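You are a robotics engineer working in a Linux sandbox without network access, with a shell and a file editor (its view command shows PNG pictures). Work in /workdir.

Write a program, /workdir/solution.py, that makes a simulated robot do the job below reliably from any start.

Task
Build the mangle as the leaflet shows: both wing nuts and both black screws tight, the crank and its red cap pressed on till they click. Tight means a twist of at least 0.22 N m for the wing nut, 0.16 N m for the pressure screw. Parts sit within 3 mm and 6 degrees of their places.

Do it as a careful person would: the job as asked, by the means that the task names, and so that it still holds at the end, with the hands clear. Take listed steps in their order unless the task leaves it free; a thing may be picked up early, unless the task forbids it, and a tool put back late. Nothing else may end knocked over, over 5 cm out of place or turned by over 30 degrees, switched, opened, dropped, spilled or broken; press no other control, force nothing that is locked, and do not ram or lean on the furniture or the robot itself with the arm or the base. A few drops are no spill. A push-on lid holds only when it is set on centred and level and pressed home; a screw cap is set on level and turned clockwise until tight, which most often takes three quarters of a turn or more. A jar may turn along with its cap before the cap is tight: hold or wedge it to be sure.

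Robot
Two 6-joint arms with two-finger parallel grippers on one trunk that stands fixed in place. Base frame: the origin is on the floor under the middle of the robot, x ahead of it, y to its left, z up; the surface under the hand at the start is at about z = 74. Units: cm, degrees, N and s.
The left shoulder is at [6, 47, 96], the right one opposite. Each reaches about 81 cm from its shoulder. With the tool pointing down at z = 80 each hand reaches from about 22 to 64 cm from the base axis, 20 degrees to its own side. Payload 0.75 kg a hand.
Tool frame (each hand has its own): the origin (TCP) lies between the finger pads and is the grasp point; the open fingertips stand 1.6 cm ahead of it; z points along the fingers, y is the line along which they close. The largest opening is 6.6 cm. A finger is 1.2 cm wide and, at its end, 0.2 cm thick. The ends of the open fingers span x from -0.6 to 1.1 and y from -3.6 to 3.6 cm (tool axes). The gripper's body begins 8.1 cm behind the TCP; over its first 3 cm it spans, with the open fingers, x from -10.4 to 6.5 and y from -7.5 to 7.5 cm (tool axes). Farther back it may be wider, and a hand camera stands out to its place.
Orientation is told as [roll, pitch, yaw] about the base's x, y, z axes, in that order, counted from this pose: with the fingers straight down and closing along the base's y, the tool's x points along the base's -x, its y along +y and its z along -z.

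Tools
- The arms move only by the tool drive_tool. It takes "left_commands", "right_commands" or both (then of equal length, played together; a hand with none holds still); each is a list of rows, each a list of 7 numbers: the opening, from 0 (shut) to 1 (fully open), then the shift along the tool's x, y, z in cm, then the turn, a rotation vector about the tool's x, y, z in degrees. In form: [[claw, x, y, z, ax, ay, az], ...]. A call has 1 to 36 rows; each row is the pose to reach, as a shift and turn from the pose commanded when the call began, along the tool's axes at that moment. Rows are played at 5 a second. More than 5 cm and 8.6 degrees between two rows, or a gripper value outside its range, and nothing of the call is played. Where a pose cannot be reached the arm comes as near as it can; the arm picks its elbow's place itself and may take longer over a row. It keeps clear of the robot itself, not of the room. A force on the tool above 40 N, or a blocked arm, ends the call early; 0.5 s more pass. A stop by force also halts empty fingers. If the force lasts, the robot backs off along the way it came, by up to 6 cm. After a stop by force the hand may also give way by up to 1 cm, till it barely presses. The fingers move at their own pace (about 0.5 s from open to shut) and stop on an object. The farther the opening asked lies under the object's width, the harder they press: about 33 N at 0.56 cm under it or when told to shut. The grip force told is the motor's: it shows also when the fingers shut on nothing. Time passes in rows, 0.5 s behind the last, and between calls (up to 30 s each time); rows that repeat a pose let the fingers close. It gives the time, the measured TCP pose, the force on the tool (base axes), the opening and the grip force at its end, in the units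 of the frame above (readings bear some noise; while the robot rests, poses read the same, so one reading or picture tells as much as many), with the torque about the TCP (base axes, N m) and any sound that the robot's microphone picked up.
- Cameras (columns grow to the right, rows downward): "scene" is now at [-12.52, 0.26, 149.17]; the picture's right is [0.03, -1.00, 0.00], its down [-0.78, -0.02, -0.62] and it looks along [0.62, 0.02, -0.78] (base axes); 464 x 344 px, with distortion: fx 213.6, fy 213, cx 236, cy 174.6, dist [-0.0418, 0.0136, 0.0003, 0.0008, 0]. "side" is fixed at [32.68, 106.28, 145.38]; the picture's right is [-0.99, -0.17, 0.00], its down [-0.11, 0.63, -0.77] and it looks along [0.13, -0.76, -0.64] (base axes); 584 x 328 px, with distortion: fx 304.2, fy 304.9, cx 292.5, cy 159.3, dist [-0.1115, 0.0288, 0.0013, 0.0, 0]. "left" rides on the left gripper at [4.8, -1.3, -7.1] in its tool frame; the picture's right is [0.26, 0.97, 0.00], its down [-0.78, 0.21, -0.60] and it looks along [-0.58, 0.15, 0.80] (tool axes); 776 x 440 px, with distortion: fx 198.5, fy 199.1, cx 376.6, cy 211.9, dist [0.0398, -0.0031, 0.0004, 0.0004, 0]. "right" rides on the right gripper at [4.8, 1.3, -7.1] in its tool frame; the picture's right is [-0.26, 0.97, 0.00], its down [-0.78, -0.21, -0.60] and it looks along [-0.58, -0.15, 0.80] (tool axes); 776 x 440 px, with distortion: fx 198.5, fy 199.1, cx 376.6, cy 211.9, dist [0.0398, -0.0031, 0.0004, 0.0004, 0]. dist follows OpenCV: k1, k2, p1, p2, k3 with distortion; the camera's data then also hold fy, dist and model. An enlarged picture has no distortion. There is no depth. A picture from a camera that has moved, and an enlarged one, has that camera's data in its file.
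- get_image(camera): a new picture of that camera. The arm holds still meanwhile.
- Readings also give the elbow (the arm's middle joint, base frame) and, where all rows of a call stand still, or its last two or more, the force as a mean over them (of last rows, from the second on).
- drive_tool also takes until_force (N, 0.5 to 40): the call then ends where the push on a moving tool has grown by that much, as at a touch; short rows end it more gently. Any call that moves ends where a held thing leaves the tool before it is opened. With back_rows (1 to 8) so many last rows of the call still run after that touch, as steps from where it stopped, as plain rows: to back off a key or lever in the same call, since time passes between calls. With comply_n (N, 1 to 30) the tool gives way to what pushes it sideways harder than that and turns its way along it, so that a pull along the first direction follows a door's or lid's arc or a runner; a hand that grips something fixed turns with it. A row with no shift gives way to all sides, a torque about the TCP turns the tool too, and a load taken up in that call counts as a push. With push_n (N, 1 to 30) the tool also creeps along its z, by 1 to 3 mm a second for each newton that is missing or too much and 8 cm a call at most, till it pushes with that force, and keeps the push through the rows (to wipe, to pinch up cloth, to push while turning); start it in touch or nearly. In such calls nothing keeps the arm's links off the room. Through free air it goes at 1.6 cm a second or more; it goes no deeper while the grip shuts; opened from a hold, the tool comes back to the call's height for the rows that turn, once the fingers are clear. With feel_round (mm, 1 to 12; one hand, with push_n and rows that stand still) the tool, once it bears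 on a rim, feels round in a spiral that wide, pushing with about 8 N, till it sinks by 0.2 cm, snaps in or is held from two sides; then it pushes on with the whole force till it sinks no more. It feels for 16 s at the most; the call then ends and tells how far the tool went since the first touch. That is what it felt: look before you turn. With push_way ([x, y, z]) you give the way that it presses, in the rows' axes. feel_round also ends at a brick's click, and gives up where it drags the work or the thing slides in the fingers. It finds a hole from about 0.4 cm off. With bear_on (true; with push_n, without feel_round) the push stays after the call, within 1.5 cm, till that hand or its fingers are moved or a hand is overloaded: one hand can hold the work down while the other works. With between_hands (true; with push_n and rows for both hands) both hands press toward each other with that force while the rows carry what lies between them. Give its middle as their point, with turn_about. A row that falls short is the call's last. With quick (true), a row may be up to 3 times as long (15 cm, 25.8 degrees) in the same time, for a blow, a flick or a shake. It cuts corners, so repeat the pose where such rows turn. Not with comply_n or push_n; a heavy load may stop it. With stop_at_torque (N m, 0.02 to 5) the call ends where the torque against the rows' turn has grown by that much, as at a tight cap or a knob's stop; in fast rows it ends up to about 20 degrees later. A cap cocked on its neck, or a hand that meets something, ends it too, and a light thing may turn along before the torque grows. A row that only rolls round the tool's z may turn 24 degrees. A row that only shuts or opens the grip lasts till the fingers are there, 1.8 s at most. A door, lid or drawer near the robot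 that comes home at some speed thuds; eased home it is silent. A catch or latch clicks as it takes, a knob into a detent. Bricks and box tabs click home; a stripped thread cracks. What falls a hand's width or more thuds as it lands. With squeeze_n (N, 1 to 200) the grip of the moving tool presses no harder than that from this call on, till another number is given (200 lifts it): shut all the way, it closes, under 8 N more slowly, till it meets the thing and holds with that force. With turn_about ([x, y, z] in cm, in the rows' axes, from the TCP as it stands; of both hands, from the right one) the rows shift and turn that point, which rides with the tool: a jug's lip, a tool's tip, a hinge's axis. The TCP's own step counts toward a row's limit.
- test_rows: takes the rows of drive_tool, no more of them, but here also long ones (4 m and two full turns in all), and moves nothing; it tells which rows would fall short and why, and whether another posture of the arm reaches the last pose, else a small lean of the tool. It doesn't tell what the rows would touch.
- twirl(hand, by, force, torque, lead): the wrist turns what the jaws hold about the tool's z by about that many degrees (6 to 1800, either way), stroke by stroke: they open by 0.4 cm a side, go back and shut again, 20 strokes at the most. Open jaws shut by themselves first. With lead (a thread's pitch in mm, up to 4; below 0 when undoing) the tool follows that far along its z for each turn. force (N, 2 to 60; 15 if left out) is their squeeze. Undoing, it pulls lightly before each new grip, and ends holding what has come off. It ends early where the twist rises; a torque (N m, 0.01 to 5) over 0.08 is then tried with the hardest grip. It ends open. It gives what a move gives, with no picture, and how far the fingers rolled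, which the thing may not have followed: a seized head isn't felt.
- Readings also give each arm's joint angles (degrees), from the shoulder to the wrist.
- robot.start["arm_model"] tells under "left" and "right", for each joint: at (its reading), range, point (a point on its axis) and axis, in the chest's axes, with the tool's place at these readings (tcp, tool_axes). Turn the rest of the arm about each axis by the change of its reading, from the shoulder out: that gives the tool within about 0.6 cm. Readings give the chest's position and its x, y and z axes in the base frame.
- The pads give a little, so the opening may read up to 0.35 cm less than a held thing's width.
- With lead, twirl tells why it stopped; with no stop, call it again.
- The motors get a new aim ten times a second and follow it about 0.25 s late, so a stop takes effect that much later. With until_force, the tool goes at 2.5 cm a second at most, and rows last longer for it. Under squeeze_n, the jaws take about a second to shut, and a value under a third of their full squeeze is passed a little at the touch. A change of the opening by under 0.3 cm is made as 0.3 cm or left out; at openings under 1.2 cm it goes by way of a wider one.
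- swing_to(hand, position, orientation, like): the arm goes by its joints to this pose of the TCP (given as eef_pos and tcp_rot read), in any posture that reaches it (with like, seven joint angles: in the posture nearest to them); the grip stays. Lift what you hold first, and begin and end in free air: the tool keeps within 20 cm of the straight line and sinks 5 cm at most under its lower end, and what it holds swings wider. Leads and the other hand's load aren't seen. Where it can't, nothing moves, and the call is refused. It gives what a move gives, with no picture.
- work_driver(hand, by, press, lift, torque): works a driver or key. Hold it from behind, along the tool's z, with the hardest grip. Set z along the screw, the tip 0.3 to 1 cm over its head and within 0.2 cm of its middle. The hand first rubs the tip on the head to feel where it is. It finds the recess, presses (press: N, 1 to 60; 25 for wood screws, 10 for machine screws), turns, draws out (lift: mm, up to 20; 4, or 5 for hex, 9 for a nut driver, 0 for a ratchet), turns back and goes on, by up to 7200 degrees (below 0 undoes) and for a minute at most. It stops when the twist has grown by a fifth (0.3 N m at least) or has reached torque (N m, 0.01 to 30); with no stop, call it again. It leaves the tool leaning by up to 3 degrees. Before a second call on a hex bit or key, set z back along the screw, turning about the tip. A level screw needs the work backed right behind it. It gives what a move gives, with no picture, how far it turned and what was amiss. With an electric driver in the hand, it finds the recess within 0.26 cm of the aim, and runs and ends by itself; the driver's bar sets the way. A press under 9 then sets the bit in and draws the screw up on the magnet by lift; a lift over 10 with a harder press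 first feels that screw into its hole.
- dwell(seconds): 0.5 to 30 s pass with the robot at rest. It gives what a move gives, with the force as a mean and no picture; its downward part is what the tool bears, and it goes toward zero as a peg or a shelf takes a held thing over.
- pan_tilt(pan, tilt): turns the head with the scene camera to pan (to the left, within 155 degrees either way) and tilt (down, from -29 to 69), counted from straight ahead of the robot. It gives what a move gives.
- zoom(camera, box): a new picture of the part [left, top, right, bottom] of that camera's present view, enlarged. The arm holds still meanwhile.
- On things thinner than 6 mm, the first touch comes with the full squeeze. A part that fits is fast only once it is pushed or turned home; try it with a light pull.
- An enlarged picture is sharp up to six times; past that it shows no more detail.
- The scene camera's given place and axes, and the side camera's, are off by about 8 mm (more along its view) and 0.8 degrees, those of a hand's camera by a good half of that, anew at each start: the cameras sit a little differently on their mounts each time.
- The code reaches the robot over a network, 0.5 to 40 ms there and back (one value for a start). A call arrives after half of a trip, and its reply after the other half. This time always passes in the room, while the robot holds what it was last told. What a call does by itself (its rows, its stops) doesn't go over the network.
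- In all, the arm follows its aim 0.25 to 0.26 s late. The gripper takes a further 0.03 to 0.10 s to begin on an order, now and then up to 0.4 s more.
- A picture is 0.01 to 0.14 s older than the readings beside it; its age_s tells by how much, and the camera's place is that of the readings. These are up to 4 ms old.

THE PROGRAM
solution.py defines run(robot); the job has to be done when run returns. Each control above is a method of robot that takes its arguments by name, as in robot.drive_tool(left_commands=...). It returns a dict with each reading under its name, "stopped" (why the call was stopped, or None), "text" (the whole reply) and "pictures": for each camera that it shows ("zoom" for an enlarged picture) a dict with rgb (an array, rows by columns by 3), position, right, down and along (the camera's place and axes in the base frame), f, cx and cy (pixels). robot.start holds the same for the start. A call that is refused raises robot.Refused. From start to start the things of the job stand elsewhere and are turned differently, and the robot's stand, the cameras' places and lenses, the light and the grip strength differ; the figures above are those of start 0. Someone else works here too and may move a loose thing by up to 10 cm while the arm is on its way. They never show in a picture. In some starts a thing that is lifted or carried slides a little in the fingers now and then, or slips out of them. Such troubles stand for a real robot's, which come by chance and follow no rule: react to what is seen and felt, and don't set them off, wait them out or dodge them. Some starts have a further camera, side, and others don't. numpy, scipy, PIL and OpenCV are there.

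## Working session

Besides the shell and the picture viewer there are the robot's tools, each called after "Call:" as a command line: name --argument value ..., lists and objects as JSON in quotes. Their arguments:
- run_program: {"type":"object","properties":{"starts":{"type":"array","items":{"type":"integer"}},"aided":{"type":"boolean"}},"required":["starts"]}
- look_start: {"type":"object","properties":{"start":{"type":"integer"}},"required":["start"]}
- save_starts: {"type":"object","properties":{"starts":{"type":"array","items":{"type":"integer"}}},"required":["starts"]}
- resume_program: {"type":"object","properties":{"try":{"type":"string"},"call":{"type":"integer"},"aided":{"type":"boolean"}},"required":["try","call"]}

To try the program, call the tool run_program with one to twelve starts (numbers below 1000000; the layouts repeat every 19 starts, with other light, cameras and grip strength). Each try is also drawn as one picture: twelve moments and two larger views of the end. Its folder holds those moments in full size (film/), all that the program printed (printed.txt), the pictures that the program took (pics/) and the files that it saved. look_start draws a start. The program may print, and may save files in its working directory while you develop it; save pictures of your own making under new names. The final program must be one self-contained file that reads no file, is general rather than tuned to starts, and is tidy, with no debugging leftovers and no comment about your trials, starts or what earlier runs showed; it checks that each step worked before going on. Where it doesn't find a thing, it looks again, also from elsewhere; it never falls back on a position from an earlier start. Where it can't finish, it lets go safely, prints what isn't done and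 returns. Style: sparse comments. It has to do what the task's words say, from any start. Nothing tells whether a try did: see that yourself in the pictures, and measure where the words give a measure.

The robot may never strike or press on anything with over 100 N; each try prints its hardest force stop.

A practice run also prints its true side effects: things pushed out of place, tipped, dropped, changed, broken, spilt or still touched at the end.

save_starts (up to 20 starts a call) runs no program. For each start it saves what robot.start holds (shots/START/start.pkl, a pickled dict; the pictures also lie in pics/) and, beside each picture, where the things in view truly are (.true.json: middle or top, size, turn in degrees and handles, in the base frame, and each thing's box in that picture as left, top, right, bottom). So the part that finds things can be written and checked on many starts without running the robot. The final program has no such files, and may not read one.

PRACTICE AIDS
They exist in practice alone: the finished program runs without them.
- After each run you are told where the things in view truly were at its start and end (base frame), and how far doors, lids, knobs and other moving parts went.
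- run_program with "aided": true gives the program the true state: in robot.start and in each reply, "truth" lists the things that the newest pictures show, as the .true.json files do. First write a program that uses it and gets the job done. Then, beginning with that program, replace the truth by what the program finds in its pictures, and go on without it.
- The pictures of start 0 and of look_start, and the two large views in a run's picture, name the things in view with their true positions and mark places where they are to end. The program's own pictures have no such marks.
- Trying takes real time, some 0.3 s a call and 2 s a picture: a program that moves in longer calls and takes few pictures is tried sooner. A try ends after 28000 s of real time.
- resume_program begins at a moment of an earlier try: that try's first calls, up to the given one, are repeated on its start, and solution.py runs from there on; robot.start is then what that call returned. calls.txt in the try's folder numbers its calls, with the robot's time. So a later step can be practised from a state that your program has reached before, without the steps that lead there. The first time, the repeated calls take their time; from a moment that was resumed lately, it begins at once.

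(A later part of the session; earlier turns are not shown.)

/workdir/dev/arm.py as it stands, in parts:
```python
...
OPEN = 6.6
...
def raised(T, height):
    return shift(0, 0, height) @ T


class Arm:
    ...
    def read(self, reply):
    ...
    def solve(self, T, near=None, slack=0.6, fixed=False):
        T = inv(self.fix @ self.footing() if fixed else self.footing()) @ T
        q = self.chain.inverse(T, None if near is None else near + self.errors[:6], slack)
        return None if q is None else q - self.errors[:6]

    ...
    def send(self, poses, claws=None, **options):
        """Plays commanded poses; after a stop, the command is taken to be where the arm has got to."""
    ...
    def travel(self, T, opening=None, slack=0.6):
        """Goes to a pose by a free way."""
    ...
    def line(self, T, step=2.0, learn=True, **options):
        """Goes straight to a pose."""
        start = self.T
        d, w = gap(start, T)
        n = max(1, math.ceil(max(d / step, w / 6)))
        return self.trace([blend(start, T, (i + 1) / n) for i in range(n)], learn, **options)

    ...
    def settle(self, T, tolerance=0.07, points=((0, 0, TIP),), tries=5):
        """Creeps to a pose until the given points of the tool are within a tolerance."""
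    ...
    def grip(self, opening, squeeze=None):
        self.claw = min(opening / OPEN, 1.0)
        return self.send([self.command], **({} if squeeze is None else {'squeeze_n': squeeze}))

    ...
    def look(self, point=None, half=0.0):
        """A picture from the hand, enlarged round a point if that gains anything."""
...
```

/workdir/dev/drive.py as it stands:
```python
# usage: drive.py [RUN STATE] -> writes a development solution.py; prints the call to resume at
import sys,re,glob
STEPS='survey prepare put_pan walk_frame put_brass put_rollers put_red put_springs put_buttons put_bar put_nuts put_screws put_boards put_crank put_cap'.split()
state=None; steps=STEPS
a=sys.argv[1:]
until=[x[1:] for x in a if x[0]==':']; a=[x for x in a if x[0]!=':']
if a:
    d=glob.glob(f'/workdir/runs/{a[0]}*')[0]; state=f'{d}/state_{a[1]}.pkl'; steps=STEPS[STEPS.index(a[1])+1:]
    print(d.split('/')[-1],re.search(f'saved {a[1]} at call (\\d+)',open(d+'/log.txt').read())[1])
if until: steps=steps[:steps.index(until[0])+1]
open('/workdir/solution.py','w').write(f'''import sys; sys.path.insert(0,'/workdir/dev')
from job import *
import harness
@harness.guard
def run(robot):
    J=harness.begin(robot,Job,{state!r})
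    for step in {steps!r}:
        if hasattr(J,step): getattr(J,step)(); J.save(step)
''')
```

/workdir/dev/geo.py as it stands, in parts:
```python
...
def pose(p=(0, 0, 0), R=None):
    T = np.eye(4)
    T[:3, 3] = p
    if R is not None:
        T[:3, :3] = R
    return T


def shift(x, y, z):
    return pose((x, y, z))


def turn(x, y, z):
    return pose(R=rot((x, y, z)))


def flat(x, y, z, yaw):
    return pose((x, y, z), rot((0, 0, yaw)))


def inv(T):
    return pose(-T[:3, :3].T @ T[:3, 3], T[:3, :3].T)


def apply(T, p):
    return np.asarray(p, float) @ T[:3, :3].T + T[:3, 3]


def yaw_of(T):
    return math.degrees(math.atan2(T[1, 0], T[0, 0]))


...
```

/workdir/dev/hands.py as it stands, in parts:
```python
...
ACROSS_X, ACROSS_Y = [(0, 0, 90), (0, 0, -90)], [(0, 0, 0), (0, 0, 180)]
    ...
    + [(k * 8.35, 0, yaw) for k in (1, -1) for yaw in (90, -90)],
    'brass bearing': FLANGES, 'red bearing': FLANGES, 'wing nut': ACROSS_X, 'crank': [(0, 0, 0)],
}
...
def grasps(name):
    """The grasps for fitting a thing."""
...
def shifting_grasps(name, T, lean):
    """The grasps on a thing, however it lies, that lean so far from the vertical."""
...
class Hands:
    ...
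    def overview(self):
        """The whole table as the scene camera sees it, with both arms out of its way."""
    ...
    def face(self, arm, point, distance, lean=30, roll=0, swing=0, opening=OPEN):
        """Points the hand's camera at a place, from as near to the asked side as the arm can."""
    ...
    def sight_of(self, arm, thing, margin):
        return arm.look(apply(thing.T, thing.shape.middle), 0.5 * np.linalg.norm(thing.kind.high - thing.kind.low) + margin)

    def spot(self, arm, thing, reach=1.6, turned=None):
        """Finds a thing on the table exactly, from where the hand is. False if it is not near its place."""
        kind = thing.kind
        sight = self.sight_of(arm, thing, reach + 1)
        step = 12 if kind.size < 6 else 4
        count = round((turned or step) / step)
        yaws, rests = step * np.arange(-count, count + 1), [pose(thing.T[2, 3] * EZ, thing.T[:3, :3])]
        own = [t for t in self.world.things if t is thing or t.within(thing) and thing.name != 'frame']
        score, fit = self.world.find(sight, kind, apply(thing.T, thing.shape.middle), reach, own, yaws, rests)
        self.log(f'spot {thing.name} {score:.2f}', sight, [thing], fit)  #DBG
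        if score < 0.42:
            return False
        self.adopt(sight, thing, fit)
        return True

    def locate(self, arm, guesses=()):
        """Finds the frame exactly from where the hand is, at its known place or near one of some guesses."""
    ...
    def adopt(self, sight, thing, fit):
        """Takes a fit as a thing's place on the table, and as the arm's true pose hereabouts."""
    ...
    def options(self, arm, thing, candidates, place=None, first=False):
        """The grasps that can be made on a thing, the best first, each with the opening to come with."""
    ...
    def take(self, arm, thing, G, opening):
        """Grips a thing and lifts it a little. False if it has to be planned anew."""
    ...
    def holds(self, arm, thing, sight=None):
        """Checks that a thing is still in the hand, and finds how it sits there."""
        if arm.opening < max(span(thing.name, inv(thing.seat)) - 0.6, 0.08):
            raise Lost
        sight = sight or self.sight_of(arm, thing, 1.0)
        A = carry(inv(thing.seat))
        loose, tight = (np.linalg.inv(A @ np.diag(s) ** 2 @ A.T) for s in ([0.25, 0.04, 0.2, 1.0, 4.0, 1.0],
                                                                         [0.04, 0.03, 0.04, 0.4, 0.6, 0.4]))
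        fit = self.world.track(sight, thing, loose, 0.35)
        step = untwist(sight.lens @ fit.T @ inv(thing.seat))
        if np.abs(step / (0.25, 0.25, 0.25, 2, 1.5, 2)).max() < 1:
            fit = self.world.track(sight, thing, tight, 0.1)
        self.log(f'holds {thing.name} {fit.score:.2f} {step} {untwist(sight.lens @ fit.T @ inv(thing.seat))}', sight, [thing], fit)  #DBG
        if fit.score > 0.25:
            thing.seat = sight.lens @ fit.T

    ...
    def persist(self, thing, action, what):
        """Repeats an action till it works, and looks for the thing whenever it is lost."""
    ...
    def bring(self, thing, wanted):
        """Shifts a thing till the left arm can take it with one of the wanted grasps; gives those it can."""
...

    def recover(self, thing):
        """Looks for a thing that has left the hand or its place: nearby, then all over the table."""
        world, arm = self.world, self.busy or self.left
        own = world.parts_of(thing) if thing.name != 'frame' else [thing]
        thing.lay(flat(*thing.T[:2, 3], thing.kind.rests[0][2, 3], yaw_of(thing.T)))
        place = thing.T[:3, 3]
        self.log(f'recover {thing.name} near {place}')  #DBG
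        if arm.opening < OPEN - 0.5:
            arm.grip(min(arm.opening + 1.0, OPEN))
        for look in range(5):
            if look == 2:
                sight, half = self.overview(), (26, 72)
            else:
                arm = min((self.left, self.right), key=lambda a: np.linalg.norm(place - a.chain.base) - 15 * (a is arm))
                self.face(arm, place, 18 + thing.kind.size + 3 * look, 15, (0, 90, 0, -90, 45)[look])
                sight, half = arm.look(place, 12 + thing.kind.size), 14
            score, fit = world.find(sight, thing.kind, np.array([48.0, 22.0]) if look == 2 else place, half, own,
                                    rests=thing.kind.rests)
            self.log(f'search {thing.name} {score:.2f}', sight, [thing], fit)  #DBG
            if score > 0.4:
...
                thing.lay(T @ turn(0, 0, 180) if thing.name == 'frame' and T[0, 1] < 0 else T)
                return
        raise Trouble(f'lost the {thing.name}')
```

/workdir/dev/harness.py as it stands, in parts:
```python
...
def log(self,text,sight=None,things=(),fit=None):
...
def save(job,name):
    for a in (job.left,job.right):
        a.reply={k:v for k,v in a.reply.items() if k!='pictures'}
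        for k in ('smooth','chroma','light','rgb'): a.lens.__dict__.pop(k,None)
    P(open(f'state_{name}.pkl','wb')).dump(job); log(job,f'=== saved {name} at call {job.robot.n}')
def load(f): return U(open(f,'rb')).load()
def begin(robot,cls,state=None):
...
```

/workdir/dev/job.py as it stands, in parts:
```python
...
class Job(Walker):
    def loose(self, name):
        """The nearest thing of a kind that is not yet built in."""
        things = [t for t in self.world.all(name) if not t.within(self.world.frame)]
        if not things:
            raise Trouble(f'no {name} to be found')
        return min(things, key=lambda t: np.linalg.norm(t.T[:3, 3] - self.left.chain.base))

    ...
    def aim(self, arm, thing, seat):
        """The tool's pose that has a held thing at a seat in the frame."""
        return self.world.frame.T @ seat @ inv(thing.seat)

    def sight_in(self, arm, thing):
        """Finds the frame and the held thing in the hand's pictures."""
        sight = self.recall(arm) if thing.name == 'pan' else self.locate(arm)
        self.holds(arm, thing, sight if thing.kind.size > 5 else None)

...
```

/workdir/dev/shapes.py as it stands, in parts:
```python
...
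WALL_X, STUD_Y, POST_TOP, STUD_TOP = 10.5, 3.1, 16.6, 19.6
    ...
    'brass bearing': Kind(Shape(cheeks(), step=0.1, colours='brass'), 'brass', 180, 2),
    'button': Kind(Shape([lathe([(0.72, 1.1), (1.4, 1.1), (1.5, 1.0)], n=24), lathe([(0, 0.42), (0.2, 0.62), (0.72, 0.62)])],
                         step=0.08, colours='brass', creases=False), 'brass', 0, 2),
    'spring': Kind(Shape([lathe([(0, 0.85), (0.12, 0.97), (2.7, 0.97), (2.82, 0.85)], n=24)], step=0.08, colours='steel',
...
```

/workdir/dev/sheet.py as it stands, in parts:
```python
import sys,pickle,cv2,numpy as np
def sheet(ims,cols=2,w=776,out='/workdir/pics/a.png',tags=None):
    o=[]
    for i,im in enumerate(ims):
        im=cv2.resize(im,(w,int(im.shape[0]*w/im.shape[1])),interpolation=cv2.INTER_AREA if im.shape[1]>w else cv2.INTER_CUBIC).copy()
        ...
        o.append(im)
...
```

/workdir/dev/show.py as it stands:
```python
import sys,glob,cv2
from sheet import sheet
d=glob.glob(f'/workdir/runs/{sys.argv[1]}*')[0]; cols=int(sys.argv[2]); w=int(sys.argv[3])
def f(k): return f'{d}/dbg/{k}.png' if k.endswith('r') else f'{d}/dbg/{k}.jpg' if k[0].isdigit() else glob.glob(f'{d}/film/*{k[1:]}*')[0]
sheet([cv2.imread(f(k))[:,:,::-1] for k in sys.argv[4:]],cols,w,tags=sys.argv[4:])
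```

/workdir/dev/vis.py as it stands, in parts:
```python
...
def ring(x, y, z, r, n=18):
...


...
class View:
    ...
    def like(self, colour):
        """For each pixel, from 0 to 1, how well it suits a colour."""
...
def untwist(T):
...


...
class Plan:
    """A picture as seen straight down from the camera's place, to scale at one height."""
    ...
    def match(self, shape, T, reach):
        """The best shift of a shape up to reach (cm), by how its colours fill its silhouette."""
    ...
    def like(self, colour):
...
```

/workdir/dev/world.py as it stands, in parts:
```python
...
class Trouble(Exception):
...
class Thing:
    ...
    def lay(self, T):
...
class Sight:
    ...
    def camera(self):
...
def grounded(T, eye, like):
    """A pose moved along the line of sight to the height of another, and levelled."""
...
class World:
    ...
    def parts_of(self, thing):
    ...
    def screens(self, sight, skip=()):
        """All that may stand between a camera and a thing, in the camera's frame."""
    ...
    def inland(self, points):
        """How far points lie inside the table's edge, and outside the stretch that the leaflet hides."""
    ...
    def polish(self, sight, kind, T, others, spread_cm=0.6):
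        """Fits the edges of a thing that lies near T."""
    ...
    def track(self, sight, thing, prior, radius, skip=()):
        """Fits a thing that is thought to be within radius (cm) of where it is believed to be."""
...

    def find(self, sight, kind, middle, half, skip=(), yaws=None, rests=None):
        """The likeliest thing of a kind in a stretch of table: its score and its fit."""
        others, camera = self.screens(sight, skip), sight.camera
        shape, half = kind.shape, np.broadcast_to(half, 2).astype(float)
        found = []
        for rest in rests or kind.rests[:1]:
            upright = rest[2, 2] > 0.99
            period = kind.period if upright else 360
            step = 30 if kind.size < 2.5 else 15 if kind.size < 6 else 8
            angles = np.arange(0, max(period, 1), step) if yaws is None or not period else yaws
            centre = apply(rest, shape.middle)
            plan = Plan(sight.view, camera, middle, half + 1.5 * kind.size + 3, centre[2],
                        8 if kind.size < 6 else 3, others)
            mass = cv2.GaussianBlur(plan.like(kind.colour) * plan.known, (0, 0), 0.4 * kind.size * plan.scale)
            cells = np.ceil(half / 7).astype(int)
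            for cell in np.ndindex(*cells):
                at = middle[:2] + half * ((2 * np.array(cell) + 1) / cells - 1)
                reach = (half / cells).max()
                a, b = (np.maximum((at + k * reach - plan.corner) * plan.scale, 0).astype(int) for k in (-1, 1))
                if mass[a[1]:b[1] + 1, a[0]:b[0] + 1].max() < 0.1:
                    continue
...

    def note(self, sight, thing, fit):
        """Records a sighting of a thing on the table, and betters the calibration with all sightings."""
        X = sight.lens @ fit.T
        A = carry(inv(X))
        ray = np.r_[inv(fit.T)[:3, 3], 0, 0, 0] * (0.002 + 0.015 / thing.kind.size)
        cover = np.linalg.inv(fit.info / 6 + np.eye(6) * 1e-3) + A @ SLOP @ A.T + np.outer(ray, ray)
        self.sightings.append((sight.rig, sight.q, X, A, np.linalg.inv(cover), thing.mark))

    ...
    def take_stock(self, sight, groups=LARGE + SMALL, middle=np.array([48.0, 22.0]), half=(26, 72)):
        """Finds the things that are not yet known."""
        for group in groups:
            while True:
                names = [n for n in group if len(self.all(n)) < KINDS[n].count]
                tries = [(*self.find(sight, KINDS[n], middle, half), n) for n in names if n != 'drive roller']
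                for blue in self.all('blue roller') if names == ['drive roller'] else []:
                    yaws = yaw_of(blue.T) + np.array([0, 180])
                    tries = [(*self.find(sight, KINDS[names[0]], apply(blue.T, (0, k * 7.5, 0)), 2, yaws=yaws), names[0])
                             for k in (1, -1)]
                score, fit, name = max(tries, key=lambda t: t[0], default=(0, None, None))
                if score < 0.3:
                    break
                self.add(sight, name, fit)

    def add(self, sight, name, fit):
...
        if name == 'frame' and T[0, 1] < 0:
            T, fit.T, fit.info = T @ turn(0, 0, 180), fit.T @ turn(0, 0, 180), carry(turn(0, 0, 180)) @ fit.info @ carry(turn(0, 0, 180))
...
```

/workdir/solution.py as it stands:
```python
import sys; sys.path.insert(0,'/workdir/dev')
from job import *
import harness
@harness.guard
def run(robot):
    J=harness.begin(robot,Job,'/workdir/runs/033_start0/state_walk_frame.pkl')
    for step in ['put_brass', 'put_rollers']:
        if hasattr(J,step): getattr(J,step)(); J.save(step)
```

View /workdir/pics/a.png

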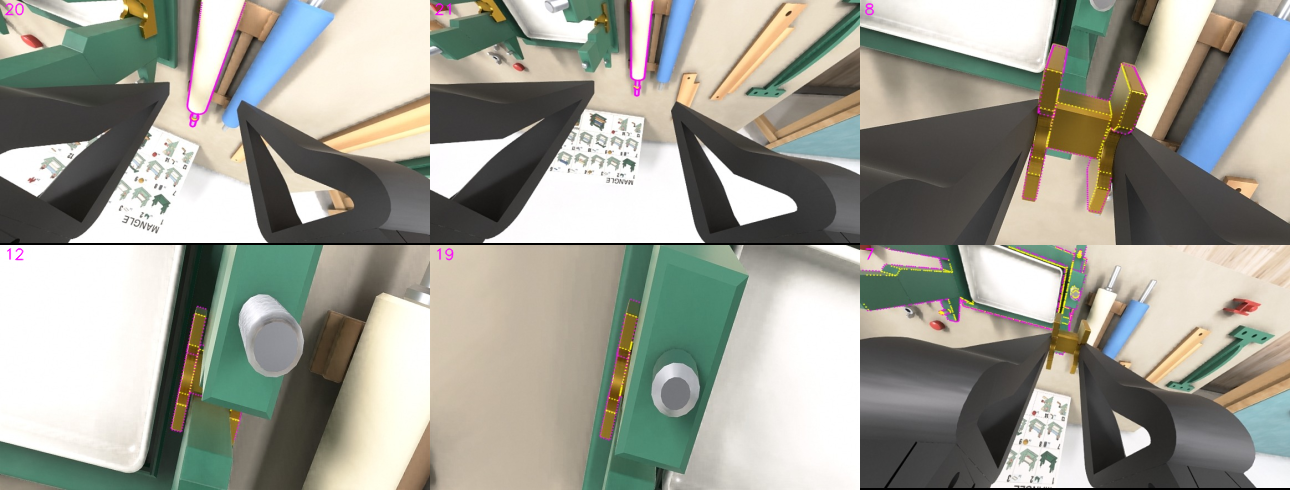

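```bash
cd /workdir/dev; sed -n '/^class View/,/^def covered/p' vis.py | head -90; grep -n "def tinted_norm" -A8 vis.py
```

```text
class View:
    """One picture with its lens. Poses of things are given in the camera's frame."""

    def __init__(self, picture, tint=None):
        self.rgb = np.ascontiguousarray(picture['rgb'])
        self.h, self.w = self.rgb.shape[:2]
        self.f = np.array([picture['f'], picture.get('fy', picture['f'])])
        self.c = np.array([picture['cx'], picture['cy']]) - 0.5
        self.dist = np.array(picture.get('dist', [0] * 5), float)
        u, _, vt = np.linalg.svd(np.c_[picture['right'], picture['down'], picture['along']])
        self.told = pose(picture['position'], u @ vt)
        self.smooth = cv2.GaussianBlur(self.rgb.astype(np.float32), (0, 0), 0.7)
        self._bearings, self._likes = {}, {}
        logs = np.log(self.smooth + 8)
        self.chroma, self.light = logs[..., ::2] - logs[..., 1:2], logs.mean(2)
        if tint is not None:
            self.balance(tint)

    def balance(self, tint):
        """Takes the table's colour and brightness in this picture as the measure for all others."""
        chroma, light = self.chroma[::4, ::4], self.light[::4, ::4]
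        table = (np.abs(chroma - tint).max(2) < 0.05) & (light > 4.5)
        enough = table.mean() > 0.04
        self.tint = np.median(chroma[table], axis=0) if enough else np.asarray(tint, np.float32)
        self.level = float(np.percentile(light[table], 60)) if enough else 5.3

    def like(self, colour):
        """For each pixel, from 0 to 1, how well it suits a colour."""
        if colour not in self._likes:
            r, b = np.moveaxis(self.chroma - self.tint, 2, 0)
            light = self.light - self.level
            if colour == 'green':
                m = ramp(-r, 0.14, 0.3) * ramp(-r - 2 * b, -0.05, 0.1)
            elif colour == 'red':
                m = ramp(r + np.minimum(b, 0), 0.2, 0.4)
            elif colour == 'brass':
                m = ramp(-b - 1.2 * r, 0.18, 0.35) * ramp(r, -0.25, -0.15) * ramp(-b, 0.25, 0.4)
            elif colour == 'blue':
                m = ramp(b - r, 0.3, 0.5) * ramp(b, 0.1, 0.2)
            elif colour == 'wood':
                r = r + 0.1 * ramp(self.smooth[..., 0], 225, 250)
                m = ramp(r - b, 0.11, 0.22) * ramp(r - 0.2 * b, 0.04, 0.09) * ramp(-b, 0.01, 0.06)
                m *= (1 - self.like('brass')) * (1 - self.like('red'))
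            elif colour == 'plain':
                m = 1 - np.max([self.like(c) for c in ('green', 'red', 'brass', 'blue', 'wood')], axis=0)
            elif colour == 'white':
                m = ramp(b - r, 0.05, 0.11) * ramp(light, -0.25, -0.05) * self.like('plain')
            elif colour == 'cream':
                m = ramp(light, 0.04, 0.12) * self.like('plain')
            elif colour == 'black':
                m = ramp(-light, 0.45, 0.75) * ramp(b - r, 0.0, 0.08) * self.like('plain')
            elif colour == 'steel':
                m = np.maximum(ramp(b - r, 0.06, 0.13), ramp(-light, 0.8, 1.2))
                m = m * cv2.erode(self.like('plain'), np.ones((3, 3)))
            else:
                m = ramp(-np.hypot(r, b), -0.11, -0.07) * ramp(-np.abs(light + 0.15), -0.5, -0.35)
            self._likes[colour] = m.astype(np.float32)
        return self._likes[colour]

    def project(self, p):
        p = np.atleast_2d(p)
        x = p[:, :2] / np.maximum(p[:, 2:], 0.3)
        if self.dist.any():
            k1, k2, p1, p2 = self.dist[:4]
            r = np.minimum((x ** 2).sum(1), 6.0)
            xy = 2 * x[:, 0] * x[:, 1]
            x = x * (1 + k1 * r + k2 * r * r)[:, None] + np.c_[p1 * xy + p2 * (r + 2 * x[:, 0] ** 2),
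                                                               p2 * xy + p1 * (r + 2 * x[:, 1] ** 2)]
        return x * self.f + self.c

    def rays(self, uv):
        K = np.array([[self.f[0], 0, self.c[0]], [0, self.f[1], self.c[1]], [0, 0, 1]])
        x = cv2.undistortPoints(np.array(uv, float).reshape(-1, 1, 2), K, self.dist)[:, 0]
        return np.c_[x, np.ones(len(x))]

    def inside(self, uv, border=3):
        return (uv >= border).all(-1) & (uv[..., 0] < self.w - border) & (uv[..., 1] < self.h - border)

    def outline(self, shape, T, others=(), limit=900):
        """The edge points of a shape that can be seen: indices, pixels and normals in the picture."""
        eye = inv(T)[:3, 3]
        to_eye = eye - shape.points
        f1, f2 = (to_eye * shape.n1).sum(1) > 0, (to_eye * shape.n2).sum(1) > 0
        i = np.flatnonzero((f1 != f2) | shape.sharp & f1)
        p = apply(T, shape.points[i])
        i = i[self.inside(self.project(p)) & (p[:, 2] > 1)]
        if len(i) > 2 * limit:
            i = i[np.linspace(0, len(i) - 1, 2 * limit).astype(int)]
        i = i[~shape.hides(shape.points[i], eye)]
        for other, P in others:
265:def tinted_norm(d):
266-    grey = d.mean(-1)
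267-    return np.sqrt(grey ** 2 + 1.5 * ((d - grey[..., None]) ** 2).sum(-1))
268-
269-
270-def peaks(strength, count=4):
271-    """Offsets and weights of the strongest maxima in each profile."""
272-    left, mid, right = strength[:, :-2], strength[:, 1:-1], strength[:, 2:]
273-    height = np.where((mid > left) & (mid >= right), mid, 0)
```

```bash
cd /workdir/dev; python - <<'E'
s=open('world.py').read()
s=s.replace("(0, 0), 0.4 * kind.size * plan.scale)","(0, 0), min(0.4 * kind.size, 2) * plan.scale)")
open('world.py','w').write(s)
s=open('hands.py').read()
s=s.replace('''        self.log(f'spot {thing.name} {score:.2f}', sight, [thing], fit)  #DBG
''','''        if score < 0.42:
            self.log(f'spot weak {score:.2f}')  #DBG
            fit = self.world.polish(sight, kind, thing.T, self.world.screens(sight, own))
            score = fit.score * (fit.count > 60)
        self.log(f'spot {thing.name} {score:.2f}', sight, [thing], fit)  #DBG
''')
open('hands.py','w').write(s)
E
python drive.py 034 put_brass :put_bar
```

```text
034_start0 221
```

Call:
resume_program --try "034_start0" --call 221

```text
start 0: the program ran to its end; ended at 639 s after 269 calls; force stops 0; side effects: none; picture: runs/035_start0/film.png
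truly, at the start (base frame, cm): mangle frame middle [55.0, 18.3, 83.8], turned -76.0 degrees; drip pan middle [63.8, -14.0, 75.0], turned -63.0 degrees; drive roller middle [44.7, 38.4, 76.8], turned -92.0 degrees; pressure roller middle [43.5, 46.1, 76.8], turned -92.0 degrees; top bar middle [35.6, 16.8, 75.3], turned -96.0 degrees; brass bearing middle [32.2, 0.1, 75.1], turned -85.0 degrees; sliding bearing middle [40.4, 1.4, 75.7], turned -98.0 degrees; coil spring middle [39.9, -11.9, 75.4], turned -96.0 degrees; spring button middle [34.6, -12.5, 74.7], turned -92.0 degrees; feed board middle [62.6, 56.1, 74.5], turned 6.0 degrees; brass bearing middle [31.9, -5.5, 75.1], turned -104.0 degrees; sliding bearing middle [38.6, -5.5, 75.7], turned -114.0 degrees; coil spring middle [36.9, -17.0, 75.4], turned -90.0 degrees; spring button middle [44.0, -24.0, 74.7], turned -64.0 degrees; feed board middle [48.4, 67.7, 74.5], turned -2.0 degrees; wing nut middle [46.4, -0.5, 75.0], turned -2.0 degrees
truly, at the end (base frame, cm): mangle frame middle [38.5, 20.8, 83.8], turned -90.0 degrees; drip pan middle [38.6, 20.7, 76.6], turned -90.0 degrees; drive roller middle [38.5, 19.3, 80.4], turned 180.0 degrees; pressure roller middle [38.6, 20.6, 84.3], turned 180.0 degrees; top bar middle [38.5, 20.8, 91.9], turned -90.0 degrees; brass bearing middle [38.5, 31.4, 79.7], turned -90.0 degrees; sliding bearing middle [38.7, 31.3, 85.6], turned -91.0 degrees; coil spring middle [38.6, 31.3, 87.5], turned 3.0 degrees; feed board middle [62.6, 56.1, 74.5], turned 6.0 degrees; brass bearing middle [38.4, 10.4, 79.7], turned -90.0 degrees; sliding bearing middle [38.5, 10.3, 85.6], turned -90.0 degrees; coil spring middle [38.5, 10.3, 87.5], turned -34.0 degrees; spring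 button middle [38.5, 10.3, 89.0], turned 36.0 degrees; feed board middle [48.4, 67.7, 74.5], turned -2.0 degrees; wing nut middle [46.4, -0.5, 75.0], turned -2.0 degrees; pressure screw middle [45.2, -12.1, 77.6], turned -75.0 degrees
real 339
```

```bash
cd /workdir/dev; ./lg 035 | grep -v "locate 0\|lower\|settle \[.*\]$" | cut -c1-150; ls ../runs/035_start0/film | tail -3
```

```text
[221 315s] fetch drive roller lean 19 height 0.0
[223 319s] spot drive roller 0.51 <1>
[231 330s] holds drive roller 0.66 [-0.02 0. -0. -0.02 0.07 0.06] [-0. 0. -0.01 0.01 0.06 0.06] <3>
[233 334s] holds drive roller 0.86 [0.11 0. -0.05 0.06 0.02 -0.11] [0.07 0. -0.03 0.07 0.05 -0.12] <5>
[236 337s] thread [0.04 -0.01 -0.67] 0.3 f [1.2 1.5 -0.6]
[242 342s] inspect drive roller 0.62 n 317 off [-0.07 -0. 0.32] [-0.94 1.53 0.57] <7>
[242 342s] fetch blue roller lean 15 height 0.0
[244 347s] spot blue roller 0.57 <8>
[252 358s] holds blue roller 0.89 [-0.19 -0. 0.09 0.39 -0.04 0.1 ] [0.07 -0.01 0.01 0.27 -0.35 0.17] <10>
[254 361s] holds blue roller 0.91 [-0.03 -0. -0.01 0.29 -0.01 -0.09] [0.07 -0. -0.04 0.14 -0.14 -0.03] <12>
[258 365s] thread [0.06 0.02 -0.76] 0.3 f [0.6 -0.6 -3.7]
[265 370s] inspect blue roller 0.87 n 246 off [0.12 0.06 -0.08] [0.64 -0.33 -0.02] <14>
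[265 370s] === saved put_rollers at call 265
[265 370s] fetch red bearing lean 0 height 0.4
[267 378s] spot red bearing 0.73 <15>
[276 387s] holds red bearing 0.64 [-0.07 0. 0.08 -0.05 0.43 -0.14] [-0.04 -0. 0.04 0.08 -0.05 -0.05] <17>
[279 389s] holds red bearing 0.63 [-0.03 0. 0.04 -0.1 0.49 -0.08] [-0. -0. 0.01 0.03 0.04 0.03] <19>
[281 392s] thread [0.04 -0.02 -0.8 ] 0.1 f [0.5 0.6 0.8]
[290 400s] inspect red bearing 0.63 n 212 off [0.02 0.1 -0.12] [4.73 -0.19 -0.13] <21>
[290 400s] fetch red bearing lean 12 height 0.4
[292 404s] spot red bearing 0.79 <22>
[301 414s] holds red bearing 0.67 [-0.01 0. 0.02 -0.15 0.41 -0.45] [0.01 0. 0.01 -0.04 -0.04 -0.3 ] <24>
[304 416s] holds red bearing 0.67 [-0.02 0. 0.02 -0.07 0.48 -0.19] [-0. 0. 0.01 -0.02 -0.01 -0.12] <26>
[307 419s] thread [0.01 0.04 -0.8 ] 0.1 f [0.5 -1.9 0. ]
[316 428s] inspect red bearing 0.65 n 256 off [0.02 0.03 -0.13] [-0.29 -0.21 -0. ] <28>
[316 428s] === saved put_red at call 316
[316 428s] shift spring by right to [32. -2.] 30 lean 0
[319 435s] spot spring 0.58 <29>
[328 444s] holds spring 0.50 [-0.05 0.02 -0.02 0.58 -2.15 0.02] [-0.05 0.02 -0.02 0.58 -2.15 0.02] <30>
[333 449s] fetch spring lean 0 height 0.0
[336 458s] spot spring 0.61 <31>
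[347 470s] holds spring 0.44 [0.12 -0. 0.04 -0.01 -3.4 0.04] [0.12 -0. 0.04 -0.01 -3.4 0.04] <33>
[350 472s] holds spring 0.41 [0. 0. -0. 0.01 0.05 -0.06] [-0.01 0.01 0.01 0.13 0.13 0.06] <35>
[353 476s] thread [-0.07 0.03 -0.75] 0.2 f [0.8 -0.7 0.9]
[359 480s] inspect spring 0.50 n 60 off [-0.02 -0.01 -0.08] [0.9 0.24 0.08] <37>
[359 480s] shift spring by right to [31. -3.] 0 lean 0
[362 485s] spot spring 0.63 <38>
[370 494s] holds spring 0.54 [-0.09 0.01 0.03 0.88 -0.24 0.1 ] [-0.06 0.01 -0. 0.15 -0.7 0.02] <39>
[374 498s] fetch spring lean 0 height 0.0
[377 506s] spot spring 0.62 <40>
[385 516s] holds spring 0.44 [-0.26 0.02 -0.16 -1.29 -0.14 0.06] [-0.26 0.02 -0.16 -1.29 -0.14 0.06] <42>
[388 518s] holds spring 0.49 [-0.2 -0.03 0.13 0.12 1.95 -0.07] [-0.2 -0.03 0.13 0.12 1.95 -0.07] <44>
[393 523s] thread [0.02 0.08 -0.54] 0.1 f [0.5 0. 3.9]
[399 528s] inspect spring 0.48 n 99 off [0.03 -0.02 -0.37] [0.03 0.2 0.05] <46>
[399 528s] === saved put_springs at call 399
[399 528s] fetch button lean 24 height 0.0
[401 532s] spot button 0.80 <47>
[410 542s] holds button 0.36 [0.23 -0.02 -0.01 0.08 -1.2 0.1 ] [0.1 0. 0.11 0.14 0.53 0.07] <49>
[413 544s] holds button 0.74 [0.16 0.01 -0.16 0.8 -1.99 -0.27] [0.16 0.01 -0.16 0.8 -1.99 -0.27] <51>
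[418 548s] thread [0.11 0.26 -0.2 ] 0.9 f [-3.3 1.8 11. ]
[419 554s] thread [0.24 0.24 -0.27] 1.3 f [-1. -0.3 11.1]
[420 560s] thread [0.22 0.25 -0.31] 1.3 f [-0.5 0.1 9.4]
[423 561s] holds button 0.71 [0.01 0. -0.04 0.31 -3.52 -0.14] [0.01 0. -0.04 0.31 -3.52 -0.14] <53>
[425 563s] thread [0.1 0.07 -0.78] 0.4 f [-0.6 0.6 0.7]
[431 567s] inspect button 0.74 n 77 off [-0.03 0.09 -0.12] [-0.85 -0.37 -0.23] <55>
[431 567s] shift button by right to [31. -3.] 30 lean 0
[434 572s] spot button 0.73 <56>
[442 581s] holds button 0.54 [-0.02 0.01 -0.12 -0.09 -0.49 0.04] [-0.04 0. -0.07 0.01 -0.35 0.01] <57>
[447 586s] fetch button lean 0 height 0.0
[450 595s] spot button 0.75 <58>
[458 604s] holds button 0.49 [-0.38 0.05 0.37 -0.14 12.5 0.16] [-0.38 0.05 0.37 -0.14 12.5 0.16] <60>
[461 606s] holds button 0.55 [-0.03 0.02 -0.05 0.52 2.85 0.01] [-0.03 0.02 -0.05 0.52 2.85 0.01] <62>
[463 608s] thread [0. 0.08 -0.84] 0.4 f [0.4 -0.3 0.9]
[468 611s] inspect button 0.58 n 91 off [0.05 0. -0.04] [-0.46 0.38 -0.01] <64>
[468 611s] === saved put_buttons at call 468
[468 611s] fetch top bar lean 0 height 0.0
[470 617s] spot top bar 0.69 <65>
[478 629s] holds top bar 0.64 [-0.17 -0. 0.02 -0.44 -0.83 -0.21] [-0.01 0. 0.03 -0.21 -1.32 -0.14] <67>
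[480 630s] holds top bar 0.63 [-0.16 -0. -0.01 -0.21 0.45 -0.08] [0.01 0. 0.04 -0.05 -0.23 -0.01] <69>
[483 634s] thread [-0.08 -0.05 -0.75] 0.2 f [0.1 0.5 -3.7]
[490 639s] inspect top bar 0.68 n 698 off [0.12 -0.02 -0.12] [0.46 -0.16 0.28] <71>
[490 639s] === saved put_bar at call 490
09_546s.png
10_606s.png
11_639s.png
```

```bash
cd /workdir/dev; python show.py 035 3 430 7 14 21 46 51 55 60 67 71
```

```text
(no output)
```

View /workdir/pics/a.png

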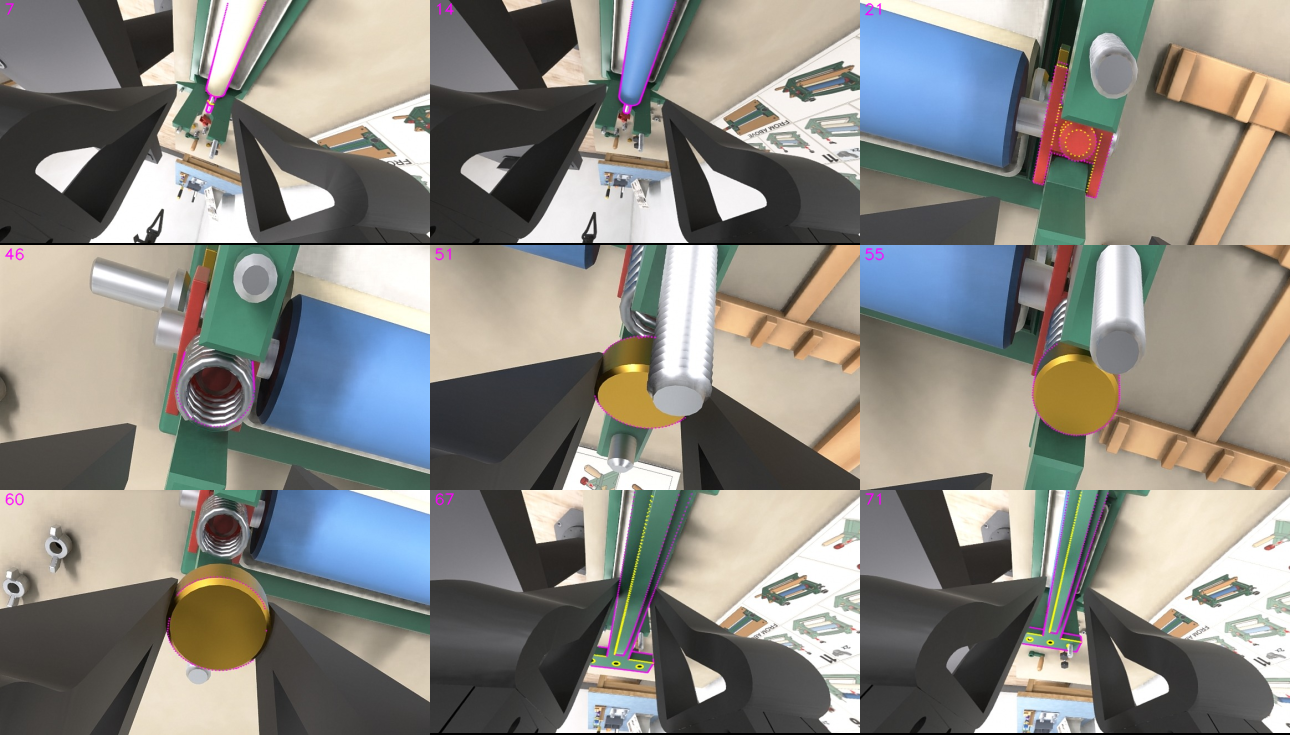

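```bash
cd /workdir/dev
grep -n "^def ring" -A5 vis.py; python - <<'E'
s=open('shapes.py').read()
s=s.replace("""(0.2, 0.62), (0.72, 0.62)])],
                         step=0.08""","""(0.2, 0.62), (0.72, 0.62)])],
                         [ring(0, 0, 1.501, 1.03)], step=0.08""")
open('shapes.py','w').write(s)
s=open('hands.py').read()
a=s.index("        fit = self.world.track(sight, thing, loose, 0.35)"); b=s.index("        if fit.score > 0.25:\n            thing.seat")
s=s[:a]+'''        fit, slid = self.world.track(sight, thing, tight, 0.1), self.world.track(sight, thing, loose, 0.35)
        self.log(f'holds {thing.name} {fit.score:.2f} {untwist(sight.lens @ fit.T @ inv(thing.seat))} {slid.score:.2f} {untwist(sight.lens @ slid.T @ inv(thing.seat))}', sight, [thing], slid if slid.score > fit.score + 0.06 else fit)  #DBG
        if slid.score > fit.score + 0.06:
            fit = slid
'''+s[b:]
open('hands.py','w').write(s)
E
cat > ../solution.py <<'E'
import sys; sys.path.insert(0,'/workdir/dev')
from job import *
import harness
@harness.guard
def run(robot):
    J=harness.begin(robot,Job,'/workdir/runs/035_start0/state_put_bar.pkl')
    arm,frame=J.left,J.world.frame
    nut=J.loose('wing nut'); seat=shift(-WALL_X,-STUD_Y,STUD_TOP)
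    def action():
        _,G,opening=J.bring(nut,grasps('wing nut'))[0]
        return J.take(arm,nut,G,opening)
    J.persist(nut,action,'take')
    T=raised(J.aim(arm,nut,seat),3)
    q=arm.solve(T); place=seat@turn(0,0,-(q[5]*arm.chain.signs[5]+90)*-1)
    J.log(f'q {q} -> {arm.solve(raised(J.aim(arm,nut,place),3))}')
    arm.travel(raised(J.aim(arm,nut,place),3))
    J.sight_in(arm,nut)
    arm.line(raised(J.aim(arm,nut,place),0.7)); J.sight_in(arm,nut)
    goal=J.aim(arm,nut,place)
    arm.settle(raised(goal,0.3),0.07,apply(nut.seat,[(0,0,0)]),4)
    def rep(t): J.log(f'{t} {frame.T[:3,:3].T@(arm.T-goal)[:3,3]} q6 {arm.q[5]:.1f} f {arm.force} m {arm.moment} o {arm.opening}')
    rep('above'); J.save('nut_above')
    arm.line(raised(goal,-0.8),0.25,False); rep('down')
    for i in range(4):
        arm.send([arm.command@turn(0,0,60)],stop_at_torque=0.15); rep('turn')
    arm.line(raised(arm.T,0.6),learn=False); rep('pull')
    s=arm.look(nut.T[:3,3],3); J.log('pic',s,[nut])
E
```

```text
22:def ring(x, y, z, r, n=18):
23-    return lathe([(z, r)], x, y, n)
24-
25-
26-def mirrored(solids, axis):
27-    flip = np.ones(3)
```

Call:
resume_program --try "035_start0" --call 490

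```text
start 0: the program ran to its end; ended at 650 s after 6 calls; force stops 0; side effects: none; picture: runs/036_start0/film.png
truly, at the start (base frame, cm): mangle frame middle [55.0, 18.3, 83.8], turned -76.0 degrees; drip pan middle [63.8, -14.0, 75.0], turned -63.0 degrees; drive roller middle [44.7, 38.4, 76.8], turned -92.0 degrees; pressure roller middle [43.5, 46.1, 76.8], turned -92.0 degrees; top bar middle [35.6, 16.8, 75.3], turned -96.0 degrees; brass bearing middle [32.2, 0.1, 75.1], turned -85.0 degrees; sliding bearing middle [40.4, 1.4, 75.7], turned -98.0 degrees; coil spring middle [39.9, -11.9, 75.4], turned -96.0 degrees; spring button middle [34.6, -12.5, 74.7], turned -92.0 degrees; feed board middle [62.6, 56.1, 74.5], turned 6.0 degrees; brass bearing middle [31.9, -5.5, 75.1], turned -104.0 degrees; sliding bearing middle [38.6, -5.5, 75.7], turned -114.0 degrees; coil spring middle [36.9, -17.0, 75.4], turned -90.0 degrees; spring button middle [44.0, -24.0, 74.7], turned -64.0 degrees; feed board middle [48.4, 67.7, 74.5], turned -2.0 degrees; wing nut middle [46.4, -0.5, 75.0], turned -2.0 degrees
truly, at the end (base frame, cm): mangle frame middle [38.5, 20.8, 83.8], turned -90.0 degrees; drip pan middle [38.6, 20.7, 76.6], turned -90.0 degrees; drive roller middle [38.5, 19.3, 80.4], turned 180.0 degrees; pressure roller middle [38.6, 20.6, 84.3], turned 180.0 degrees; top bar middle [38.5, 20.8, 91.9], turned -90.0 degrees; brass bearing middle [38.5, 31.4, 79.7], turned -90.0 degrees; sliding bearing middle [38.7, 31.3, 85.6], turned -91.0 degrees; coil spring middle [38.6, 31.3, 87.5], turned 3.0 degrees; feed board middle [62.6, 56.1, 74.5], turned 6.0 degrees; brass bearing middle [38.4, 10.4, 79.7], turned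 -90.0 degrees; sliding bearing middle [38.5, 10.3, 85.6], turned -90.0 degrees; coil spring middle [38.5, 10.3, 87.5], turned -34.0 degrees; feed board middle [48.4, 67.7, 74.5], turned -2.0 degrees; wing nut middle [46.4, -0.5, 75.0], turned -2.0 degrees; pressure screw middle [45.2, -12.1, 77.6], turned -75.0 degrees; wing nut middle [50.4, -3.7, 75.0], turned -3.0 degrees
ine 367, in plan_shift
    raise Trouble(f'no way to move the {thing.name}')
world.Trouble: no way to move the wing nut

real 9
```

```bash
cd /workdir/dev; ./lg 036; cat > t24.py <<'E'
from job import *
import harness,sys
J=harness.load('/workdir/runs/035_start0/state_put_bar.pkl'); Job.log=lambda *a:None
for t in J.world.things:
    if t.mark: print(t.name,t.T[:3,3],round(yaw_of(t.T)))
for nut in J.world.all('wing nut'):
    for arm in (J.left,J.right):
        print(nut.T[:2,3],arm.side,[len(J.options(arm,nut,shifting_grasps(nut.name,nut.T,l))) for l in LEANS], len(J.options(arm,nut,grasps(nut.name))))
E
python t24.py
```

```text
[490 639s] shift wing nut by right to [31. -2.] -30 lean 12
[493 647s] spot weak 0.40
[493 647s] spot wing nut 0.11 <1>
[493 647s] recover wing nut near [47.34 -0.49 74. ]
[496 650s] search wing nut 0.51 <2>
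 harness.py", line 58, in run
 File "solution.py", line 12, in run
 hands.py", line 416, in persist
 File "solution.py", line 10, in action
 hands.py", line 438, in bring
 hands.py", line 430, in shift_thing
 hands.py", line 416, in persist
 hands.py", line 427, in action
 hands.py", line 367, in plan_shift
world.Trouble: no way to move the wing nut
frame [38.57 20.88 74.  ] -90
rack [44.83 44.21 74.  ] -1
board [62.9  55.08 74.  ] 6
board [48.51 66.82 74.  ] -2
block [ 46.17 -15.02  74.  ] 105
crank [ 33.12 -22.06  74.  ] -9
cap [53.11  0.54 74.  ] -1
wing nut [51.43 -3.77 74.  ] 0
wing nut [47.34 -0.49 74.  ] 0
[51.43 -3.77] left [0, 0, 0, 0, 0, 0, 0, 0, 0] 0
[51.43 -3.77] right [0, 0, 4, 4, 0, 4, 4, 0, 0] 0
[47.34 -0.49] left [0, 0, 2, 2, 0, 0, 2, 2, 0] 0
[47.34 -0.49] right [0, 2, 4, 2, 0, 4, 2, 2, 0] 0
```

```bash
cd /workdir/dev; python show.py 036 2 640 1 2
```

```text
(no output)
```

View /workdir/pics/a.png

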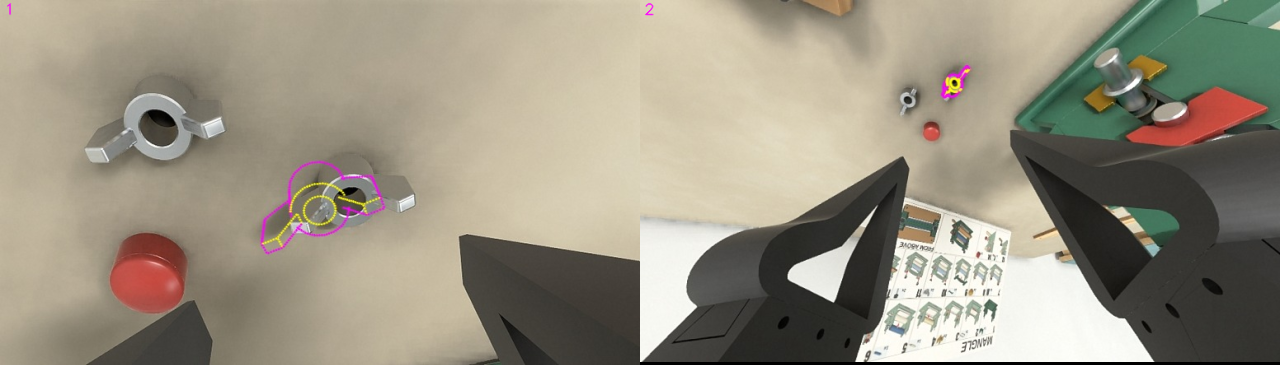

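```bash
cd /workdir/dev; python - <<'E'
s=open('world.py').read()
a=s.index("    def find(self"); b=s.index("    def note(self")
s=s[:a]+'''    def find(self, sight, kind, middle, half, skip=(), yaws=None, rest=None):
        """The likeliest thing of a kind in a stretch of table: its score and its fit."""
        others, rest = self.screens(sight, skip), kind.rests[0] if rest is None else rest
        shape, half = kind.shape, np.broadcast_to(half, 2).astype(float)
        period = kind.period if abs(rest[2, 2]) > 0.99 else 360
        step = 0 if not period else 30 if kind.size < 2.5 else 15 if kind.size < 6 else 8
        angles = [0] if not period else np.arange(0, period, step) if yaws is None else yaws
        centre = apply(rest, shape.middle)
        plan = Plan(sight.view, sight.camera, middle, half + 1.5 * kind.size + 3, centre[2], 8 if kind.size < 6 else 3, others)
        mass = cv2.GaussianBlur(plan.like(kind.colour) * plan.known, (0, 0), min(0.4 * kind.size, 2) * plan.scale)
        cells, found = np.ceil(half / 7).astype(int), []
        for cell in np.ndindex(*cells):
            at, reach = middle[:2] + half * ((2 * np.array(cell) + 1) / cells - 1), (half / cells).max()
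            a, b = (np.maximum((at + k * reach - plan.corner) * plan.scale, 0).astype(int) for k in (-1, 1))
            if mass[a[1]:b[1] + 1, a[0]:b[0] + 1].max() > 0.1:
                poses = [flat(*at, 0, yaw) @ shift(-centre[0], -centre[1], 0) @ rest for yaw in angles]
                tries = sorted((plan.match(shape, T, reach) for T in poses), key=lambda m: -m[0])
                found += [m for m in tries[:3] if self.inland(m[1][:3, 3])[0] > 0]
        best = (0.0, None)
        for _, T in sorted(found, key=lambda m: -m[0])[:5]:
            poses = [pose(T[:3, 3], rot((0, 0, a * step)) @ T[:3, :3]) for a in ((-0.33, 0, 0.33) if step else (0,))]
            fill, T = max((plan.match(shape, P, 0.3 * kind.size + 0.5) for P in poses), key=lambda m: m[0])
            fit = self.polish(sight, kind, T, others, 0.3 + 0.03 * kind.size)
            fit.fill, fit.rest = fill, rest
            score = math.sqrt(max(fill, 0) * fit.score)
            if score > best[0]:
                best = (score, fit)
        return best

    def search(self, sight, thing, middle, half):
        """Looks for a thing however it lies, and takes the best match as its place; gives the score."""
        own = self.parts_of(thing) if thing.name != 'frame' else [thing]
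        tries = [self.find(sight, thing.kind, middle, half, own, rest=rest) for rest in thing.kind.rests]
        score, fit = max(tries, key=lambda t: t[0] * (1.08 if t is tries[0] else 1))
        if score > 0.3:
            T = grounded(sight.camera @ fit.T, sight.camera[:3, 3], fit.rest)
            thing.lay(T @ turn(0, 0, 180) if thing.name == 'frame' and T[0, 1] < 0 else T)
        return score

'''+s[b:]
open('world.py','w').write(s)
s=open('hands.py').read()
s=s.replace("yaws, rests = step * np.arange(-count, count + 1), [pose(thing.T[2, 3] * EZ, thing.T[:3, :3])]","yaws, rest = step * np.arange(-count, count + 1), pose(thing.T[2, 3] * EZ, thing.T[:3, :3])").replace("reach, own, yaws, rests)","reach, own, yaws, rest)")
a=s.index("        if score < 0.42:\n            self.log(f'spot weak"); b=s.index("        self.adopt(sight, thing, fit)\n        return True")
s=s[:a]+'''        if score < 0.3:
            self.log(f'spot weak {score:.2f}')  #DBG
            fit = self.world.polish(sight, kind, thing.T, self.world.screens(sight, own))
        self.log(f'spot {thing.name} {score:.2f} edges {fit.score:.2f}', sight, [thing], fit)  #DBG
        if score < 0.45 and (fit.score < 0.4 or fit.count < 60):
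            return False
'''+s[b:]
s=s.replace("'wing nut': ACROSS_X, 'crank'","'wing nut': [(0, 0, yaw) for yaw in (25, -25, 155, -155, 90, -90)],\n    'crank'")
a=s.index("    def recover(self")
s=s[:a]+'''    def recover(self, thing):
        """Looks for a thing that has left the hand or its place: nearby, then all over the table."""
        world, arm = self.world, self.busy or self.left
        thing.lay(flat(*thing.T[:2, 3], thing.kind.rests[0][2, 3], yaw_of(thing.T)))
        last = thing.T[:3, 3]
        self.log(f'recover {thing.name} near {last}')  #DBG
        if arm.opening < OPEN - 0.5:
            arm.grip(min(arm.opening + 1.0, OPEN))
        for look, roll in enumerate((0, 90, 0, -90, 45)):
            if look == 2 and world.search(self.overview(), thing, np.array([48.0, 22.0]), (26, 72)) < 0.3:
                continue
            place = thing.T[:3, 3] if look == 2 else last
            arm = min((self.left, self.right), key=lambda a: np.linalg.norm(place - a.chain.base) - 15 * (a is arm))
            self.face(arm, place, 16 + thing.kind.size + 2 * look, 15, roll)
            score = world.search(arm.look(place, 12 + thing.kind.size), thing, place, 14)
            self.log(f'search {thing.name} {score:.2f} {thing.T[:3, 3]} {thing.T[2, :3]}')  #DBG
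            if score > 0.3:
                sight = self.sight_of(arm, thing, 2.5)
                score = world.search(sight, thing, apply(thing.T, thing.shape.middle), 1.5)
                self.log(f'search {thing.name} {score:.2f} {thing.T[:3, 3]} {thing.T[2, :3]}', sight, [thing])  #DBG
                if score > 0.37:
                    return
        raise Trouble(f'lost the {thing.name}')
'''
open('hands.py','w').write(s)
E
```

```text
(no output)
```

Call:
resume_program --try "035_start0" --call 490

```text
start 0: the program ran to its end; ended at 694 s after 39 calls; force stops 0; side effects: mg nut0 is still touched; picture: runs/037_start0/film.png
truly, at the start (base frame, cm): mangle frame middle [55.0, 18.3, 83.8], turned -76.0 degrees; drip pan middle [63.8, -14.0, 75.0], turned -63.0 degrees; drive roller middle [44.7, 38.4, 76.8], turned -92.0 degrees; pressure roller middle [43.5, 46.1, 76.8], turned -92.0 degrees; top bar middle [35.6, 16.8, 75.3], turned -96.0 degrees; brass bearing middle [32.2, 0.1, 75.1], turned -85.0 degrees; sliding bearing middle [40.4, 1.4, 75.7], turned -98.0 degrees; coil spring middle [39.9, -11.9, 75.4], turned -96.0 degrees; spring button middle [34.6, -12.5, 74.7], turned -92.0 degrees; feed board middle [62.6, 56.1, 74.5], turned 6.0 degrees; brass bearing middle [31.9, -5.5, 75.1], turned -104.0 degrees; sliding bearing middle [38.6, -5.5, 75.7], turned -114.0 degrees; coil spring middle [36.9, -17.0, 75.4], turned -90.0 degrees; spring button middle [44.0, -24.0, 74.7], turned -64.0 degrees; feed board middle [48.4, 67.7, 74.5], turned -2.0 degrees; wing nut middle [46.4, -0.5, 75.0], turned -2.0 degrees
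truly, at the end (base frame, cm): mangle frame middle [38.5, 20.8, 83.8], turned -90.0 degrees; drip pan middle [38.6, 20.7, 76.6], turned -90.0 degrees; drive roller middle [38.5, 19.3, 80.4], turned 180.0 degrees; pressure roller middle [38.6, 20.6, 84.3], turned 180.0 degrees; top bar middle [38.5, 20.8, 91.9], turned -90.0 degrees; brass bearing middle [38.5, 31.4, 79.7], turned -90.0 degrees; sliding bearing middle [38.7, 31.3, 85.6], turned -91.0 degrees; coil spring middle [38.6, 31.3, 87.5], turned 3.0 degrees; spring button middle [38.7, 31.3, 89.0], turned -32.0 degrees; feed board middle [62.6, 56.1, 74.5], turned 6.0 degrees; feed board middle [48.4, 67.7, 74.5], turned -2.0 degrees; wing nut middle [35.5, 31.3, 94.3], turned 1.0 degrees; pressure screw middle [45.2, -12.1, 77.6], turned -75.0 degrees; wing nut middle [50.4, -3.7, 75.0], turned -3.0 degrees; pressure screw middle [46.8, -18.1, 77.6], turned -75.0 degrees; mangle crank middle [35.2, -22.4, 77.4], turned -9.0 degrees
real 57
```

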